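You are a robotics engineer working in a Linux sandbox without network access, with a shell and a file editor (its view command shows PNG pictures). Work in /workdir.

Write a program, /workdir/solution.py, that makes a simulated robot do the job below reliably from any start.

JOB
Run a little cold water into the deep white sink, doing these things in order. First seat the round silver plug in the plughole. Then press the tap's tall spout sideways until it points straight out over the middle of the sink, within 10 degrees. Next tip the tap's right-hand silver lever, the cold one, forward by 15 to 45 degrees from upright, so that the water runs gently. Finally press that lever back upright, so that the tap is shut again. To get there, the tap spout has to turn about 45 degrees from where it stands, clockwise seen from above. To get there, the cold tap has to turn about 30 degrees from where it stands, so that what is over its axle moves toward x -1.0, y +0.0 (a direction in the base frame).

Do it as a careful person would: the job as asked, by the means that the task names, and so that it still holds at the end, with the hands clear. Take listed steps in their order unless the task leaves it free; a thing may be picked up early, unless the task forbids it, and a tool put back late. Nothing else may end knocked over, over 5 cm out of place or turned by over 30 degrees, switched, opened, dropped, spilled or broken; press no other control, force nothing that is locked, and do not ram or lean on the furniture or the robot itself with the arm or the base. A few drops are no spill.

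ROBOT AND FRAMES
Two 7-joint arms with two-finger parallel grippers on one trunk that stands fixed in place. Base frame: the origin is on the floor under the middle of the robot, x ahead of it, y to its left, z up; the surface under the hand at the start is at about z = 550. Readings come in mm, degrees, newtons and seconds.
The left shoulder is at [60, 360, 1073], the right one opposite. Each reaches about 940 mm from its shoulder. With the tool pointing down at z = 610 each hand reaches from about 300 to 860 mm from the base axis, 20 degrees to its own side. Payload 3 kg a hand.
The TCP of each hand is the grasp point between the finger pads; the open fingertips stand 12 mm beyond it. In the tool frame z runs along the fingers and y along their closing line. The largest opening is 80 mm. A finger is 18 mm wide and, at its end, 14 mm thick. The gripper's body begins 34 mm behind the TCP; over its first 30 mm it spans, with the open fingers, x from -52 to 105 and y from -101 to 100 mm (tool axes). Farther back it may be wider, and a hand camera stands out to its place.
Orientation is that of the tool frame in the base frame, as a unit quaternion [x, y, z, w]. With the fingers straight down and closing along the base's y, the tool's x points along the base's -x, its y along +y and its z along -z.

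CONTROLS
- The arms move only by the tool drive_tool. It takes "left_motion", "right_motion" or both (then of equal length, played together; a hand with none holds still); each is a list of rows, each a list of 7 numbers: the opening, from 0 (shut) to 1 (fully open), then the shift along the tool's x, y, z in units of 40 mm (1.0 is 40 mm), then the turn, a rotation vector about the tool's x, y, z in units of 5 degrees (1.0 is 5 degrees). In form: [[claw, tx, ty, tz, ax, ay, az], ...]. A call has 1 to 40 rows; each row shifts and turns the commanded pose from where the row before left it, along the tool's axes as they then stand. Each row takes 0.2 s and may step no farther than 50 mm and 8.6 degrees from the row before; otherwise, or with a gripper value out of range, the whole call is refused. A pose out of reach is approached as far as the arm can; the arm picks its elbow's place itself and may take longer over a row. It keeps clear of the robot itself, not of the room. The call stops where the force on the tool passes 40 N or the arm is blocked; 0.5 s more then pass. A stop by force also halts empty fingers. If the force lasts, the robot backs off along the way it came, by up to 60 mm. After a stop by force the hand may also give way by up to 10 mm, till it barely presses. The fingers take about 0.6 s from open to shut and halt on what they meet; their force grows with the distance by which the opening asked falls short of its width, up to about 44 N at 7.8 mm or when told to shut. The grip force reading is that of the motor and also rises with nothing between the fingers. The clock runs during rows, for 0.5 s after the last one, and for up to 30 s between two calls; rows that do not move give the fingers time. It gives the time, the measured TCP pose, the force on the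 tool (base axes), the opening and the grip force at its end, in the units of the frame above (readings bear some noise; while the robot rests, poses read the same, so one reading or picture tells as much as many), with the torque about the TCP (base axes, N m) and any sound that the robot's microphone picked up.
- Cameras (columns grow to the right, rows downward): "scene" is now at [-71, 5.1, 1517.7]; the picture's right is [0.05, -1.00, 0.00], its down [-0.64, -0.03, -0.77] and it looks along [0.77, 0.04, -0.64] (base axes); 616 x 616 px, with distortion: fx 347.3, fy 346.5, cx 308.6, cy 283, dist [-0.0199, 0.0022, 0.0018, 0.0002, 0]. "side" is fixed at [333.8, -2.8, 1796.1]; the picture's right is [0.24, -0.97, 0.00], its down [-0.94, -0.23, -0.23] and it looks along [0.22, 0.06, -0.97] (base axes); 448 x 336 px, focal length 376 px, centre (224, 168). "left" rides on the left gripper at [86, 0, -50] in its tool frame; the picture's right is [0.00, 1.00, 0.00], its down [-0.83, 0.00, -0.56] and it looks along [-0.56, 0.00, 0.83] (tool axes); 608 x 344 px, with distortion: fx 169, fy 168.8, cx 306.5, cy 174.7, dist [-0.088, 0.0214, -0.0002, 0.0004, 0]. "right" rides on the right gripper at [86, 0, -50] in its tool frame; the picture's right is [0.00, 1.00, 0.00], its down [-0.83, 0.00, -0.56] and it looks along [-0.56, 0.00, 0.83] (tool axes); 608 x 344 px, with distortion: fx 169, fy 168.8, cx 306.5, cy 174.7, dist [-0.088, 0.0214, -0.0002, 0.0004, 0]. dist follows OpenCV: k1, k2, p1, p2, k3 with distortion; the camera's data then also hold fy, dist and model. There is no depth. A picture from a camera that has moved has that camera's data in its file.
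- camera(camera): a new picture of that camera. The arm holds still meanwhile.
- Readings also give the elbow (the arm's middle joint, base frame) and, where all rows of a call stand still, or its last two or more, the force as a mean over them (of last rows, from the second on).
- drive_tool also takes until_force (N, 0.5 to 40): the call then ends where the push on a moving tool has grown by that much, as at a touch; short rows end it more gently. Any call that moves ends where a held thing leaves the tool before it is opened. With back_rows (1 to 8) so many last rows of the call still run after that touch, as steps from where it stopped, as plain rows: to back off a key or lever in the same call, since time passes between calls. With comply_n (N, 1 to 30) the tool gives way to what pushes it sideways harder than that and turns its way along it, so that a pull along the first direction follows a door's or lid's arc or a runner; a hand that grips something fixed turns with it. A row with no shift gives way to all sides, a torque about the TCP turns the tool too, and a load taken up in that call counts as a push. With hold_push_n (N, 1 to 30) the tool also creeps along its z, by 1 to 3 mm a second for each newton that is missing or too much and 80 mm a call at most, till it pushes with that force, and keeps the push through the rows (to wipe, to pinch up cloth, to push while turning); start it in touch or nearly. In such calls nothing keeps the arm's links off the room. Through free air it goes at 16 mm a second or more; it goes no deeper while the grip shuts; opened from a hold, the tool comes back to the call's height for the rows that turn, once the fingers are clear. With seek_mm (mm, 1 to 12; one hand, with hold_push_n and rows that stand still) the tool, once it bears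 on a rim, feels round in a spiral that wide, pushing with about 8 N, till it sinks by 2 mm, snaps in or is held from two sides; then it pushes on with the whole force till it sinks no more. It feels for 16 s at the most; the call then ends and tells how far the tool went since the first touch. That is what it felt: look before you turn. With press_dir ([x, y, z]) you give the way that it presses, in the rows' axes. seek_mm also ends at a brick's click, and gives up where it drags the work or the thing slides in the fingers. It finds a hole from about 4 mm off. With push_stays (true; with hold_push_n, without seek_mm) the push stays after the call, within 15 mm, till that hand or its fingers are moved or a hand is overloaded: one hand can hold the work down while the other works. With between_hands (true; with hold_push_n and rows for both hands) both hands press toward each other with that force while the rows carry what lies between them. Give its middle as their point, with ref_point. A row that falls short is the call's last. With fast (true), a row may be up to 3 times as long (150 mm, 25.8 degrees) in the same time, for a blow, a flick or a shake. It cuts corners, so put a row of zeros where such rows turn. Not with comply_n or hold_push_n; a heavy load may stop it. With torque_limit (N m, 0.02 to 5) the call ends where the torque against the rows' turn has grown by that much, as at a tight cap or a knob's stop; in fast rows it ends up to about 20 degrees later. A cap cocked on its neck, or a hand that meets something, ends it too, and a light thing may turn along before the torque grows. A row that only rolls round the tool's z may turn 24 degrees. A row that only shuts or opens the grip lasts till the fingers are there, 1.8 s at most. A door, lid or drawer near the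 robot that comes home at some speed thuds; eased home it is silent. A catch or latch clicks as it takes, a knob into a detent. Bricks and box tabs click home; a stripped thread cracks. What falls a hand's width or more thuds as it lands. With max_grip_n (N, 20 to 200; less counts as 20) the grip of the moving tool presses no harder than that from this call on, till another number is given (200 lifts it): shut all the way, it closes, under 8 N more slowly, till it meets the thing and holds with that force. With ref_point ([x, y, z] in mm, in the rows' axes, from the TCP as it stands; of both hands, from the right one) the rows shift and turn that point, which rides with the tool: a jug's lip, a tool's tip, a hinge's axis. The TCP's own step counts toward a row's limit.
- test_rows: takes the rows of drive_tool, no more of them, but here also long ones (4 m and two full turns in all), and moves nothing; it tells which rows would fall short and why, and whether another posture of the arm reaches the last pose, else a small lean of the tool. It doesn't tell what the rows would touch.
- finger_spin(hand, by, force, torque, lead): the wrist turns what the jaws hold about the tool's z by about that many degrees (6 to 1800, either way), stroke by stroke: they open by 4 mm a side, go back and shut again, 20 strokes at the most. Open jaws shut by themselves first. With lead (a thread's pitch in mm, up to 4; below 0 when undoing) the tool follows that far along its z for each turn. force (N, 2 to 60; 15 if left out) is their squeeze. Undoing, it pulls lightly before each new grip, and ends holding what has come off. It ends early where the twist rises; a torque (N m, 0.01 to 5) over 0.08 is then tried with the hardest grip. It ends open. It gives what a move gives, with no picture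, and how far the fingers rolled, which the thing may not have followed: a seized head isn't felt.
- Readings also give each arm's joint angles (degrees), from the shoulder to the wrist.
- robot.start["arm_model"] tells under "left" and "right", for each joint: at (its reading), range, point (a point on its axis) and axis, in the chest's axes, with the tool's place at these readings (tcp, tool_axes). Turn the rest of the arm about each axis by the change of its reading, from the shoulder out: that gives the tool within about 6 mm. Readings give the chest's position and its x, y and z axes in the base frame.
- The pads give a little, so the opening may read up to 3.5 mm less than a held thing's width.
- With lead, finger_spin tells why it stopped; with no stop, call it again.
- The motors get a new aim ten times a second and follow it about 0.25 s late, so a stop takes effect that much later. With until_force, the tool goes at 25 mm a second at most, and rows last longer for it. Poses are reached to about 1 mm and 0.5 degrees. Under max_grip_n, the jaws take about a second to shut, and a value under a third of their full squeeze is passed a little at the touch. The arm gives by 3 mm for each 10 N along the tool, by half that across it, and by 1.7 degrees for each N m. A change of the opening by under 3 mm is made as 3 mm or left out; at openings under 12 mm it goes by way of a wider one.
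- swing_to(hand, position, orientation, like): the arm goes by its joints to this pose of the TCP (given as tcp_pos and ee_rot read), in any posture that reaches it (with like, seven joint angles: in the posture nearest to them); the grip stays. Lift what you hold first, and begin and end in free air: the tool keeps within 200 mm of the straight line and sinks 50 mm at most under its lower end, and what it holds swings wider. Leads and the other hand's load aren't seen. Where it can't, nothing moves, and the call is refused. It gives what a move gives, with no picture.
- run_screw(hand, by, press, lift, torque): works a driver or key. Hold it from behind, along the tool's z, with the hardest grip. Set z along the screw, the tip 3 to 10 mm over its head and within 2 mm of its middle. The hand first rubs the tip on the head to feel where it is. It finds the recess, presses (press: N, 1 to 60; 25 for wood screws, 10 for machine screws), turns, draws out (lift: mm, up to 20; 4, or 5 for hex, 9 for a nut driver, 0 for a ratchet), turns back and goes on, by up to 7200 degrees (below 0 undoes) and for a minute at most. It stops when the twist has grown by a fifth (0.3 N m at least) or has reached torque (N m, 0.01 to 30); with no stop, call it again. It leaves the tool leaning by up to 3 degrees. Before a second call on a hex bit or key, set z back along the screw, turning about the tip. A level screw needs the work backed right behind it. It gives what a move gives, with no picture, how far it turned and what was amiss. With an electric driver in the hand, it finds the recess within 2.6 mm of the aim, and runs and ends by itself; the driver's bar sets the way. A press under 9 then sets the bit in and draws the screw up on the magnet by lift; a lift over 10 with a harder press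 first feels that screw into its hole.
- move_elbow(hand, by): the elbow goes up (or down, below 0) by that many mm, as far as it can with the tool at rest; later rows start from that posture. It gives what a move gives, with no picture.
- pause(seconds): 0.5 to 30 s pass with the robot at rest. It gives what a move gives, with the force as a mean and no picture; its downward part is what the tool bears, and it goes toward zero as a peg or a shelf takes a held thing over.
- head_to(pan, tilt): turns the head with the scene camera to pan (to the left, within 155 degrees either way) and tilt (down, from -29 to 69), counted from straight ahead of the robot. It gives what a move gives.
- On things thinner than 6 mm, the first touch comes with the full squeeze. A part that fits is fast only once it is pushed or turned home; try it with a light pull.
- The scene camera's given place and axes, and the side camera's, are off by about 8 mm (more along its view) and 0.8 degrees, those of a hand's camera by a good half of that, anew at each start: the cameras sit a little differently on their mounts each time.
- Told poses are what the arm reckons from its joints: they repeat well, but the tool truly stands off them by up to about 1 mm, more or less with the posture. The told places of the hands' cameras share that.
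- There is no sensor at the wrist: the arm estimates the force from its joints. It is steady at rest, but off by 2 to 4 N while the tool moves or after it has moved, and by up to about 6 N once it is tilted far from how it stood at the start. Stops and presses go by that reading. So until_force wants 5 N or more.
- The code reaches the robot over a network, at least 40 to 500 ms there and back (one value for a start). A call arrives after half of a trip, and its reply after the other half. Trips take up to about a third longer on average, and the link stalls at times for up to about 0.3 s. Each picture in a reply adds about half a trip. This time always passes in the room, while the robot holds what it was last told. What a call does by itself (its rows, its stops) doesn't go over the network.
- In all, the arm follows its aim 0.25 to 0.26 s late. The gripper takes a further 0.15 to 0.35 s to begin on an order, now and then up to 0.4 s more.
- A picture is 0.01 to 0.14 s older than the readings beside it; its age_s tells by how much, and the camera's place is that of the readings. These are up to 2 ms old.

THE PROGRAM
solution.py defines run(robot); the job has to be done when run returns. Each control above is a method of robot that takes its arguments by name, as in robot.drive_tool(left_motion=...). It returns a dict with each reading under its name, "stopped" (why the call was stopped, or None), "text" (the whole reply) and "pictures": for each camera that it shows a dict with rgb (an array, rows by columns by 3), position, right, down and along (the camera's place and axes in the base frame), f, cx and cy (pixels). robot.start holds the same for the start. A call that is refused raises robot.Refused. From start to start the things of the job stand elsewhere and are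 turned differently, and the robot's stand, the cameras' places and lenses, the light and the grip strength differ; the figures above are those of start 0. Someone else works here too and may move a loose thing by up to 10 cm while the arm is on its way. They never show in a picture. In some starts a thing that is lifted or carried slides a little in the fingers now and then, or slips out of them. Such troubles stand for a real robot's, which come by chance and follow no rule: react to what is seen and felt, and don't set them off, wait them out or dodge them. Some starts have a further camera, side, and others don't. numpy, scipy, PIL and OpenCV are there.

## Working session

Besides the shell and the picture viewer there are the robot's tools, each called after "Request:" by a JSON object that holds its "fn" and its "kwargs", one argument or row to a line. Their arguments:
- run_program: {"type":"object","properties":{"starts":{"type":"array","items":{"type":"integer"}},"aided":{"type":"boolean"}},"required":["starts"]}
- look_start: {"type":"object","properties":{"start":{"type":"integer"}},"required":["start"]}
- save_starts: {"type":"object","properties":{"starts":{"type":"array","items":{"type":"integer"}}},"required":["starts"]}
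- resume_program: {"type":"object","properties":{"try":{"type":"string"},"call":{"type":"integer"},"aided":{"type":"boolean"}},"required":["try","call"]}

Start 0 reads:
time_s: 0.0
left_tcp_pos: [646.6, 214.4, 1239.4]
left_ee_rot: [0.0, 1.0, 0.0, -0.001]
left_wrist_force: [0.0, 0.0, 0.0]
left_ft_torque: [0.0, 0.0, 0.0]
left_opening: 80.0
left_grip_force: 0.2
left_joint angles: [8.2, 9.0, 6.5, 82.2, -1.0, 88.9, 14.6]
left_elbow: [187.9, 332.0, 1372.0]
right_tcp_pos: [447.9, -186.0, 1307.9]
right_ee_rot: [0.0, 1.0, 0.001, 0.0]
right_wrist_force: [0.0, 0.0, 0.0]
right_ft_torque: [0.0, 0.0, 0.0]
right_opening: 80.0
right_grip_force: 0.1
right_joint angles: [13.5, -21.5, 8.1, 106.0, 3.0, 95.3, 21.3]
right_elbow: [17.9, -357.9, 1397.1]
chest position: [-0.0, 0.0, 1073.0]
chest axes: [[1.0, -0.0004, 0.0], [0.0004, 1.0, 0.0], [0.0, 0.0, 1.0]]
head pan, tilt: [3.1, 39.9]
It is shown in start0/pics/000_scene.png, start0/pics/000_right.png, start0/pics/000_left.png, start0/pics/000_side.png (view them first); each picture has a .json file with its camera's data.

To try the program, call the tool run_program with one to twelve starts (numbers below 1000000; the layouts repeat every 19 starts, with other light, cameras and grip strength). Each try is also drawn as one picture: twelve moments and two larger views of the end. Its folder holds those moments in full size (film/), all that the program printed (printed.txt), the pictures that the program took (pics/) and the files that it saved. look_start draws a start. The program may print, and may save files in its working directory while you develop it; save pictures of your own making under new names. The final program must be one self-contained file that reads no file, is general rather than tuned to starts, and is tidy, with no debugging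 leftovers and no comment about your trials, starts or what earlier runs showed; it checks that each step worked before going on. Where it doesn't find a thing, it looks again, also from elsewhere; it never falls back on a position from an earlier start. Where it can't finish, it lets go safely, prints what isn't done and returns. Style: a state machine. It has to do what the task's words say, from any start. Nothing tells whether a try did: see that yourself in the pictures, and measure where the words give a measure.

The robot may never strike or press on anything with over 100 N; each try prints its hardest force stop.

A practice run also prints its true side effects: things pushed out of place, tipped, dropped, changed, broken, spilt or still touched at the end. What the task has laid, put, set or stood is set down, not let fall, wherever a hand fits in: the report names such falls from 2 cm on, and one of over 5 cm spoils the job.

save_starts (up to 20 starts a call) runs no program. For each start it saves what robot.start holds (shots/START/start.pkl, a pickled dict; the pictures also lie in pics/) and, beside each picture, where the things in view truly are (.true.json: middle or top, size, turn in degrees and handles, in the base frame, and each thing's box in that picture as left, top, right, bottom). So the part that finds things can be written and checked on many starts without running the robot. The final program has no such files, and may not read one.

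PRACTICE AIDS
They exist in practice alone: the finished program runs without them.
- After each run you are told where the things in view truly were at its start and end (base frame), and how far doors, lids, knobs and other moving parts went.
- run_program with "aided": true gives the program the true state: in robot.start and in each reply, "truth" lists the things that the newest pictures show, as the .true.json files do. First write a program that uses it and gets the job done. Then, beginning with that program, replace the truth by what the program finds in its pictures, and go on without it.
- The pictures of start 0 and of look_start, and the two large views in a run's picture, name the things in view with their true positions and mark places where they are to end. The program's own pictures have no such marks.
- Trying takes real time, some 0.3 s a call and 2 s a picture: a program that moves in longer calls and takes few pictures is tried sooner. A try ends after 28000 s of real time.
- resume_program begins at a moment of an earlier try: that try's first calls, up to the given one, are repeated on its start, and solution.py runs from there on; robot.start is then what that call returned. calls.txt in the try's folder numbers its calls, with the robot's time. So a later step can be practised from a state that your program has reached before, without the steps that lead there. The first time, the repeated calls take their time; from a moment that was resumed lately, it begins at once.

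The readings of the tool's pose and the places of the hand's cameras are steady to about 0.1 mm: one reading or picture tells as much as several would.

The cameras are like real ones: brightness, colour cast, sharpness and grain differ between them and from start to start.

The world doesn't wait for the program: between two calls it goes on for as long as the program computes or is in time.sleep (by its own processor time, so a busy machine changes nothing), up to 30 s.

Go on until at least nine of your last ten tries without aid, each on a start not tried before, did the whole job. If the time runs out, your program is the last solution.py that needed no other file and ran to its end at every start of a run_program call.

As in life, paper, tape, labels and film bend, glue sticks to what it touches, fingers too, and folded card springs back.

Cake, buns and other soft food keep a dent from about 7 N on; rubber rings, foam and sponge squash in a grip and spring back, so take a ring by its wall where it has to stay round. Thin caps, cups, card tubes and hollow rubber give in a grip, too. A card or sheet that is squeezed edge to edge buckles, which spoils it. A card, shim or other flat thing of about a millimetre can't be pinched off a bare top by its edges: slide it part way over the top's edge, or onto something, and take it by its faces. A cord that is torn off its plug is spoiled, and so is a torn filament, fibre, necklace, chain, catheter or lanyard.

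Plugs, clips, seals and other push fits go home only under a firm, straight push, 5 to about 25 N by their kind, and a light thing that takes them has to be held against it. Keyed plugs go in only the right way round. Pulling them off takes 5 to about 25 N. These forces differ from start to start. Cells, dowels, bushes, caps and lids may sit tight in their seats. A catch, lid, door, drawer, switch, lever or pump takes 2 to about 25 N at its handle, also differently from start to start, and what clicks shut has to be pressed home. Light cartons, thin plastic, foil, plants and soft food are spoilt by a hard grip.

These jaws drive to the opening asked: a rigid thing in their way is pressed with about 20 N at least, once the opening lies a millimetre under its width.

```bash
cd /workdir; ls -laR . | head -50; cat start0/pics/*.json; nproc; free -g; python3 -c "import cv2, scipy, numpy; print(cv2.__version__, scipy.__version__, numpy.__version__)"; pip list 2>/dev/null
```

```text
.:
total 16
drwxr-xr-x  4 agent agent 4096 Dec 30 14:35 .
drwxr-xr-x 22 root  root  4096 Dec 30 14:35 ..
drwxr-xr-x  2 agent agent 4096 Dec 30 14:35 pics
drwxr-xr-x  3 agent agent 4096 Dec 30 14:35 start0

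./pics:
total 8
drwxr-xr-x 2 agent agent 4096 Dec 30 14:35 .
drwxr-xr-x 4 agent agent 4096 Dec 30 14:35 ..

./start0:
total 12
drwxr-xr-x 3 agent agent 4096 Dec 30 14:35 .
drwxr-xr-x 4 agent agent 4096 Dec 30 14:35 ..
drwxr-xr-x 2 agent agent 4096 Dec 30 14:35 pics

./start0/pics:
total 1300
drwxr-xr-x 2 agent agent   4096 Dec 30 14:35 .
drwxr-xr-x 3 agent agent   4096 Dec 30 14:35 ..
-rw-r--r-- 1 agent agent    270 Jan  1  1970 000_left.json
-rw-r--r-- 1 agent agent 262898 Jan  1  1970 000_left.png
-rw-r--r-- 1 agent agent    271 Jan  1  1970 000_right.json
-rw-r--r-- 1 agent agent 293708 Jan  1  1970 000_right.png
-rw-r--r-- 1 agent agent    272 Jan  1  1970 000_scene.json
-rw-r--r-- 1 agent agent 522816 Jan  1  1970 000_scene.png
-rw-r--r-- 1 agent agent    193 Jan  1  1970 000_side.json
-rw-r--r-- 1 agent agent 221125 Jan  1  1970 000_side.png
{"position": [560.6, 214.2, 1289.6], "right": [0.0009, 1.0, 0.001], "down": [0.8276, -0.0012, 0.5612], "along": [0.5612, 0.0003, -0.8276], "f": 169.0, "cx": 306.5, "cy": 174.7, "fy": 168.8, "dist": [-0.088, 0.0214, -0.0002, 0.0004, 0], "model": "radial", "age_s": 0.032}{"position": [361.4, -185.4, 1358.0], "right": [0.0018, 1.0, 0.0016], "down": [0.8264, -0.0024, 0.5632], "along": [0.5632, 0.0003, -0.8264], "f": 169.0, "cx": 306.5, "cy": 174.7, "fy": 168.8, "dist": [-0.088, 0.0214, -0.0002, 0.0004, 0], "model": "radial", "age_s": 0.04}{"position": [-71.0, 5.1, 1517.7], "right": [0.0541, -0.9985, 0.0], "down": [-0.6408, -0.0347, -0.7669], "along": [0.7658, 0.0415, -0.6417], "f": 347.3, "cx": 308.6, "cy": 283.0, "fy": 346.5, "dist": [-0.0199, 0.0022, 0.0018, 0.0002, 0], "model": "radial", "age_s": 0.022}{"position": [333.8, -2.8, 1796.1], "right": [0.2401, -0.9707, 0.0], "down": [-0.9445, -0.2336, -0.231], "along": [0.2242, 0.0555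, -0.973], "f": 375.9, "cx": 224.0, "cy": 168.0, "age_s": 0.021}2
               total        used        free      shared  buff/cache   available
Mem:               3           0           3           0           0           3
Swap:              0           0           0
4.12.0 1.16.1 2.3.5
```

View /workdir/start0/pics/000_scene.png

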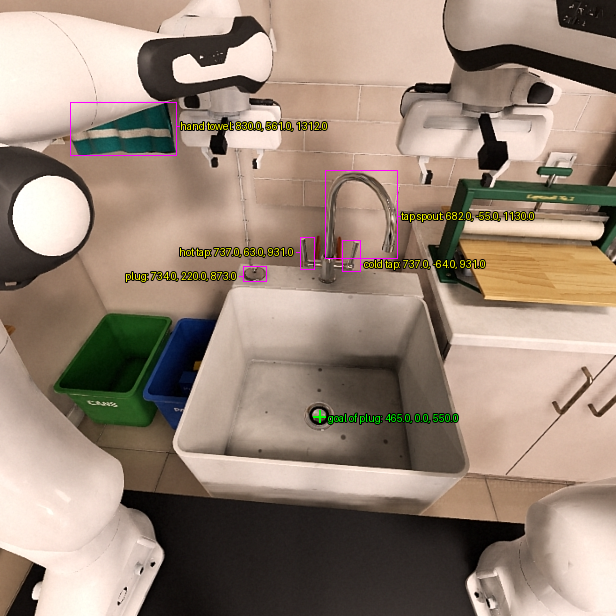

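View /workdir/start0/pics/000_right.png

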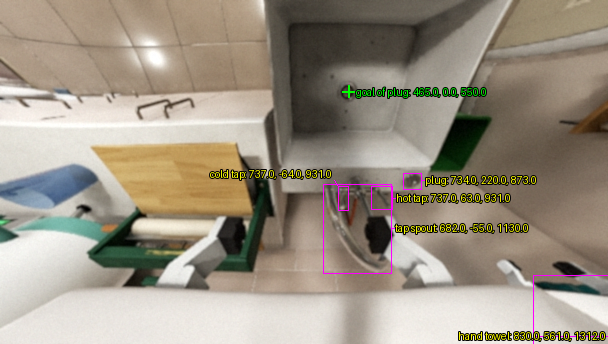

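View /workdir/start0/pics/000_left.png

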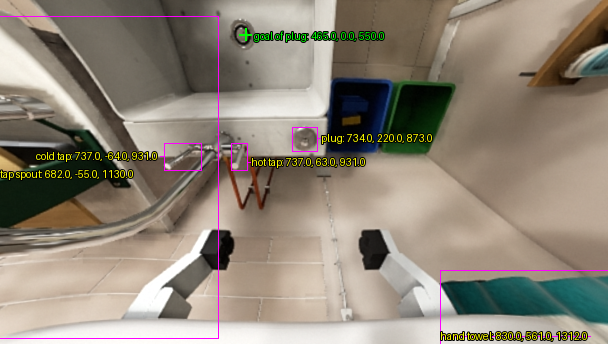

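View /workdir/start0/pics/000_side.png

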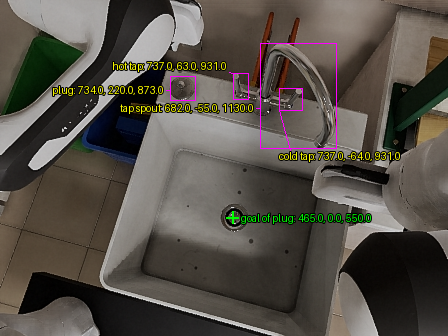

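Request:
{"fn": "save_starts", "kwargs": {
  "starts": [0,1,2,3,4,5,6,7,8,9,10,11,12,13,14,15,16,17,18]
}}

```text
shots/0: start.pkl, pics/000_scene.true.json, pics/000_right.true.json, pics/000_left.true.json, pics/000_side.true.json
shots/1: start.pkl, pics/000_scene.true.json, pics/000_right.true.json, pics/000_left.true.json, pics/000_side.true.json
shots/2: start.pkl, pics/000_scene.true.json, pics/000_right.true.json, pics/000_left.true.json, pics/000_side.true.json
shots/3: start.pkl, pics/000_scene.true.json, pics/000_right.true.json, pics/000_left.true.json, pics/000_side.true.json
shots/4: start.pkl, pics/000_scene.true.json, pics/000_right.true.json, pics/000_left.true.json, pics/000_side.true.json
shots/5: start.pkl, pics/000_scene.true.json, pics/000_right.true.json, pics/000_left.true.json, pics/000_side.true.json
shots/6: start.pkl, pics/000_scene.true.json, pics/000_right.true.json, pics/000_left.true.json, pics/000_side.true.json
shots/7: start.pkl, pics/000_scene.true.json, pics/000_right.true.json, pics/000_left.true.json, pics/000_side.true.json
shots/8: start.pkl, pics/000_scene.true.json, pics/000_right.true.json, pics/000_left.true.json, pics/000_side.true.json
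shots/9: start.pkl, pics/000_scene.true.json, pics/000_right.true.json, pics/000_left.true.json, pics/000_side.true.json
shots/10: start.pkl, pics/000_scene.true.json, pics/000_right.true.json, pics/000_left.true.json, pics/000_side.true.json
shots/11: start.pkl, pics/000_scene.true.json, pics/000_right.true.json, pics/000_left.true.json, pics/000_side.true.json
shots/12: start.pkl, pics/000_scene.true.json, pics/000_right.true.json, pics/000_left.true.json, pics/000_side.true.json
shots/13: start.pkl, pics/000_scene.true.json, pics/000_right.true.json, pics/000_left.true.json, pics/000_side.true.json
shots/14: start.pkl, pics/000_scene.true.json, pics/000_right.true.json, pics/000_left.true.json, pics/000_side.true.json
shots/15: start.pkl, pics/000_scene.true.json, pics/000_right.true.json, pics/000_left.true.json, pics/000_side.true.json
shots/16: start.pkl, pics/000_scene.true.json, pics/000_right.true.json, pics/000_left.true.json, pics/000_side.true.json
shots/17: start.pkl, pics/000_scene.true.json, pics/000_right.true.json, pics/000_left.true.json, pics/000_side.true.json
shots/18: start.pkl, pics/000_scene.true.json, pics/000_right.true.json, pics/000_left.true.json, pics/000_side.true.json
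```

```bash
cd /workdir; ls shots/0 shots/0/pics; cat shots/0/pics/000_scene.true.json; echo; python3 -c "
import pickle
s=pickle.load(open('shots/0/start.pkl','rb'))
for k,v in s.items():
    if k=='pictures':
        for c,p in v.items(): print(c,{a:(b if a!='rgb' else b.shape) for a,b in p.items()})
    else: print(k,':',v)
"
```

```text
shots/0:
pics
start.pkl

shots/0/pics:
000_left.json
000_left.png
000_left.true.json
000_right.json
000_right.png
000_right.true.json
000_scene.json
000_scene.png
000_scene.true.json
000_side.json
000_side.png
000_side.true.json
{"time_s": 0.0, "things": [{"name": "plug", "centre": [734.0, 220.0, 873.0], "size": [68.0, 68.0, 27.0], "yaw": -90.0, "tilt": 0, "foot_top_z": [860.0, 887.0], "handles": [[734.0, 220.0, 882.0]], "box": [243, 266, 266, 281]}, {"name": "deep sink plug hole", "top": [465.0, 0.0, 550.0], "size": [24.0, 24.0], "yaw": -90.0}, {"name": "tap spout", "centre": [682.0, -55.0, 1130.0], "handles": [[603.0, -135.0, 1093.0]], "moves": "turns", "axis": [0.0, 0.0, 1.0], "pivot": [737.0, 0.0, 950.0], "now": 45.0, "shut_open": [0.0, 60.0], "box": [325, 170, 397, 258]}, {"name": "cold tap", "centre": [737.0, -64.0, 931.0], "handles": [[737.0, -72.0, 975.0]], "moves": "turns", "axis": [0.0, -1.0, 0.0], "pivot": [737.0, -41.0, 910.0], "now": -0.0, "shut_open": [0.0, 85.0], "box": [342, 240, 360, 271]}, {"name": "hot tap", "centre": [737.0, 63.0, 931.0], "handles": [[737.0, 72.0, 975.0]], "moves": "turns", "axis": [0.0, -1.0, 0.0], "pivot": [737.0, 41.0, 910.0], "now": 0.0, "shut_open": [0.0, 85.0], "box": [300, 237, 314, 269]}, {"name": "hand towel", "centre": [830.0, 561.0, 1312.0], "corners": [[815.0, 418.0, 1195.0], [844.0, 418.0, 1414.0], [841.0, 702.0, 1295.0], [817.0, 698.0, 1409.0]], "top_z": 1433.0, "own_corners": [[821.0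, 696.0, 1179.0], [815.0, 418.0, 1195.0], [848.0, 433.0, 1184.0], [835.0, 701.0, 1201.0]], "lies_open": 0.07, "box": [70, 102, 176, 155]}]}
stopped : None
text : time_s: 0.0
left_tcp_pos: [646.6, 214.4, 1239.4]
left_ee_rot: [0.0, 1.0, 0.0, -0.001]
left_wrist_force: [0.0, 0.0, 0.0]
left_ft_torque: [0.0, 0.0, 0.0]
left_opening: 80.0
left_grip_force: 0.2
left_joint angles: [8.2, 9.0, 6.5, 82.2, -1.0, 88.9, 14.6]
left_elbow: [187.9, 332.0, 1372.0]
right_tcp_pos: [447.9, -186.0, 1307.9]
right_ee_rot: [0.0, 1.0, 0.001, 0.0]
right_wrist_force: [0.0, 0.0, 0.0]
right_ft_torque: [0.0, 0.0, 0.0]
right_opening: 80.0
right_grip_force: 0.1
right_joint angles: [13.5, -21.5, 8.1, 106.0, 3.0, 95.3, 21.3]
right_elbow: [17.9, -357.9, 1397.1]
chest position: [-0.0, 0.0, 1073.0]
chest axes: [[1.0, -0.0004, 0.0], [0.0004, 1.0, 0.0], [0.0, 0.0, 1.0]]
head pan, tilt: [3.1, 39.9]
time_s : 0.0
left_tcp_pos : [646.6, 214.4, 1239.4]
left_ee_rot : [0.0, 1.0, 0.0, -0.001]
left_wrist_force : [0.0, 0.0, 0.0]
left_ft_torque : [0.0, 0.0, 0.0]
left_opening : 80.0
left_grip_force : 0.2
left_joint angles : [8.2, 9.0, 6.5, 82.2, -1.0, 88.9, 14.6]
left_elbow : [187.9, 332.0, 1372.0]
right_tcp_pos : [447.9, -186.0, 1307.9]
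right_ee_rot : [0.0, 1.0, 0.001, 0.0]
right_wrist_force : [0.0, 0.0, 0.0]
right_ft_torque : [0.0, 0.0, 0.0]
right_opening : 80.0
right_grip_force : 0.1
right_joint angles : [13.5, -21.5, 8.1, 106.0, 3.0, 95.3, 21.3]
right_elbow : [17.9, -357.9, 1397.1]
chest position : [-0.0, 0.0, 1073.0]
chest axes : [[1.0, -0.0004, 0.0], [0.0004, 1.0, 0.0], [0.0, 0.0, 1.0]]
head pan, tilt : [3.1, 39.9]
scene {'position': array([ -71. ,    5.1, 1517.7]), 'right': array([ 0.0541, -0.9985,  0.    ]), 'down': array([-0.6408, -0.0347, -0.7669]), 'along': array([ 0.7658,  0.0415, -0.6417]), 'f': 347.3, 'cx': 308.6, 'cy': 283.0, 'fy': 346.5, 'dist': array([-0.0199,  0.0022,  0.0018,  0.0002,  0.    ]), 'model': 'radial', 'age_s': 0.022, 'rgb': (616, 616, 3)}
right {'position': array([ 361.4, -185.4, 1358. ]), 'right': array([0.0018, 1.    , 0.0016]), 'down': array([ 0.8264, -0.0024,  0.5632]), 'along': array([ 5.632e-01,  3.000e-04, -8.264e-01]), 'f': 169.0, 'cx': 306.5, 'cy': 174.7, 'fy': 168.8, 'dist': array([-0.088 ,  0.0214, -0.0002,  0.0004,  0.    ]), 'model': 'radial', 'age_s': 0.04, 'rgb': (344, 608, 3)}
left {'position': array([ 560.6,  214.2, 1289.6]), 'right': array([9.e-04, 1.e+00, 1.e-03]), 'down': array([ 0.8276, -0.0012,  0.5612]), 'along': array([ 5.612e-01,  3.000e-04, -8.276e-01]), 'f': 169.0, 'cx': 306.5, 'cy': 174.7, 'fy': 168.8, 'dist': array([-0.088 ,  0.0214, -0.0002,  0.0004,  0.    ]), 'model': 'radial', 'age_s': 0.032, 'rgb': (344, 608, 3)}
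side {'position': array([ 333.8,   -2.8, 1796.1]), 'right': array([ 0.2401, -0.9707,  0.    ]), 'down': array([-0.9445, -0.2336, -0.231 ]), 'along': array([ 0.2242,  0.0555, -0.973 ]), 'f': 375.9, 'cx': 224.0, 'cy': 168.0, 'age_s': 0.021, 'rgb': (336, 448, 3)}
arm_model : {'left': {'at': [8.18, 9.04, 6.46, 82.2, -1.01, 88.92, 14.62], 'range': [[-164.0, 164.0], [-99.0, 99.0], [-164.0, 164.0], [6.0, 174.0], [-164.0, 164.0], [-33.0, 179.0], [-209.0, 119.0]], 'point': [[60.0, 360.0, 0.0], [60.0, 360.0, 0.0], [109.2, 352.9, 312.1], [188.0, 332.2, 299.2], [561.6, 236.6, 373.7], [561.6, 236.6, 373.7], [646.5, 214.5, 266.5]], 'axis': [[0.0, 0.0, -1.0], [0.1422, 0.9898, 0.0], [-0.1556, 0.0224, -0.9876], [0.2513, 0.9678, -0.0177], [-0.9676, 0.2516, 0.0207], [0.2517, 0.9678, 0.0], [0.0018, -0.0005, 1.0]], 'slides': [False, False, False, False, False, False, False], 'tcp': [646.4, 214.5, 166.5], 'tool_axes': [[-1.0, -0.0008, 0.0018], [-0.0008, 1.0, 0.0005], [-0.0018, 0.0005, -1.0]]}, 'right': {'at': [13.52, -21.54, 8.07, 105.99, 3.03, 95.31, 21.31], 'range': [[-164.0, 164.0], [-99.0, 99.0], [-164.0, 164.0], [6.0, 174.0], [-164.0, 164.0], [-33.0, 179.0], [-209.0, 119.0]], 'point': [[60.0, -360.0, 0.0], [60.0, -360.0, 0.0], [-52.8, -387.1, 293.9], [18.3, -358.1, 323.9], [365.8, -218.0, 441.8], [365.8, -218.0, 441.8], [447.9, -185.9, 334.8]], 'axis': [[0.0, 0.0, 1.0], [-0.2338, 0.9723, 0.0], [-0.357, -0.0858, 0.9301], [-0.3584, 0.9322, -0.0515], [0.9276, 0.3618, 0.0933], [-0.3634, 0.9316, 0.001], [0.0003, 0.0012, -1.0]], 'slides': [False, False, False, False, False, False, False], 'tcp': [447.9, -185.8, 234.8], 'tool_axes': [[-1.0, 0.0, -0.0003], [0.0, 1.0, 0.0012], [0.0003, 0.0012, -1.0]]}}
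```

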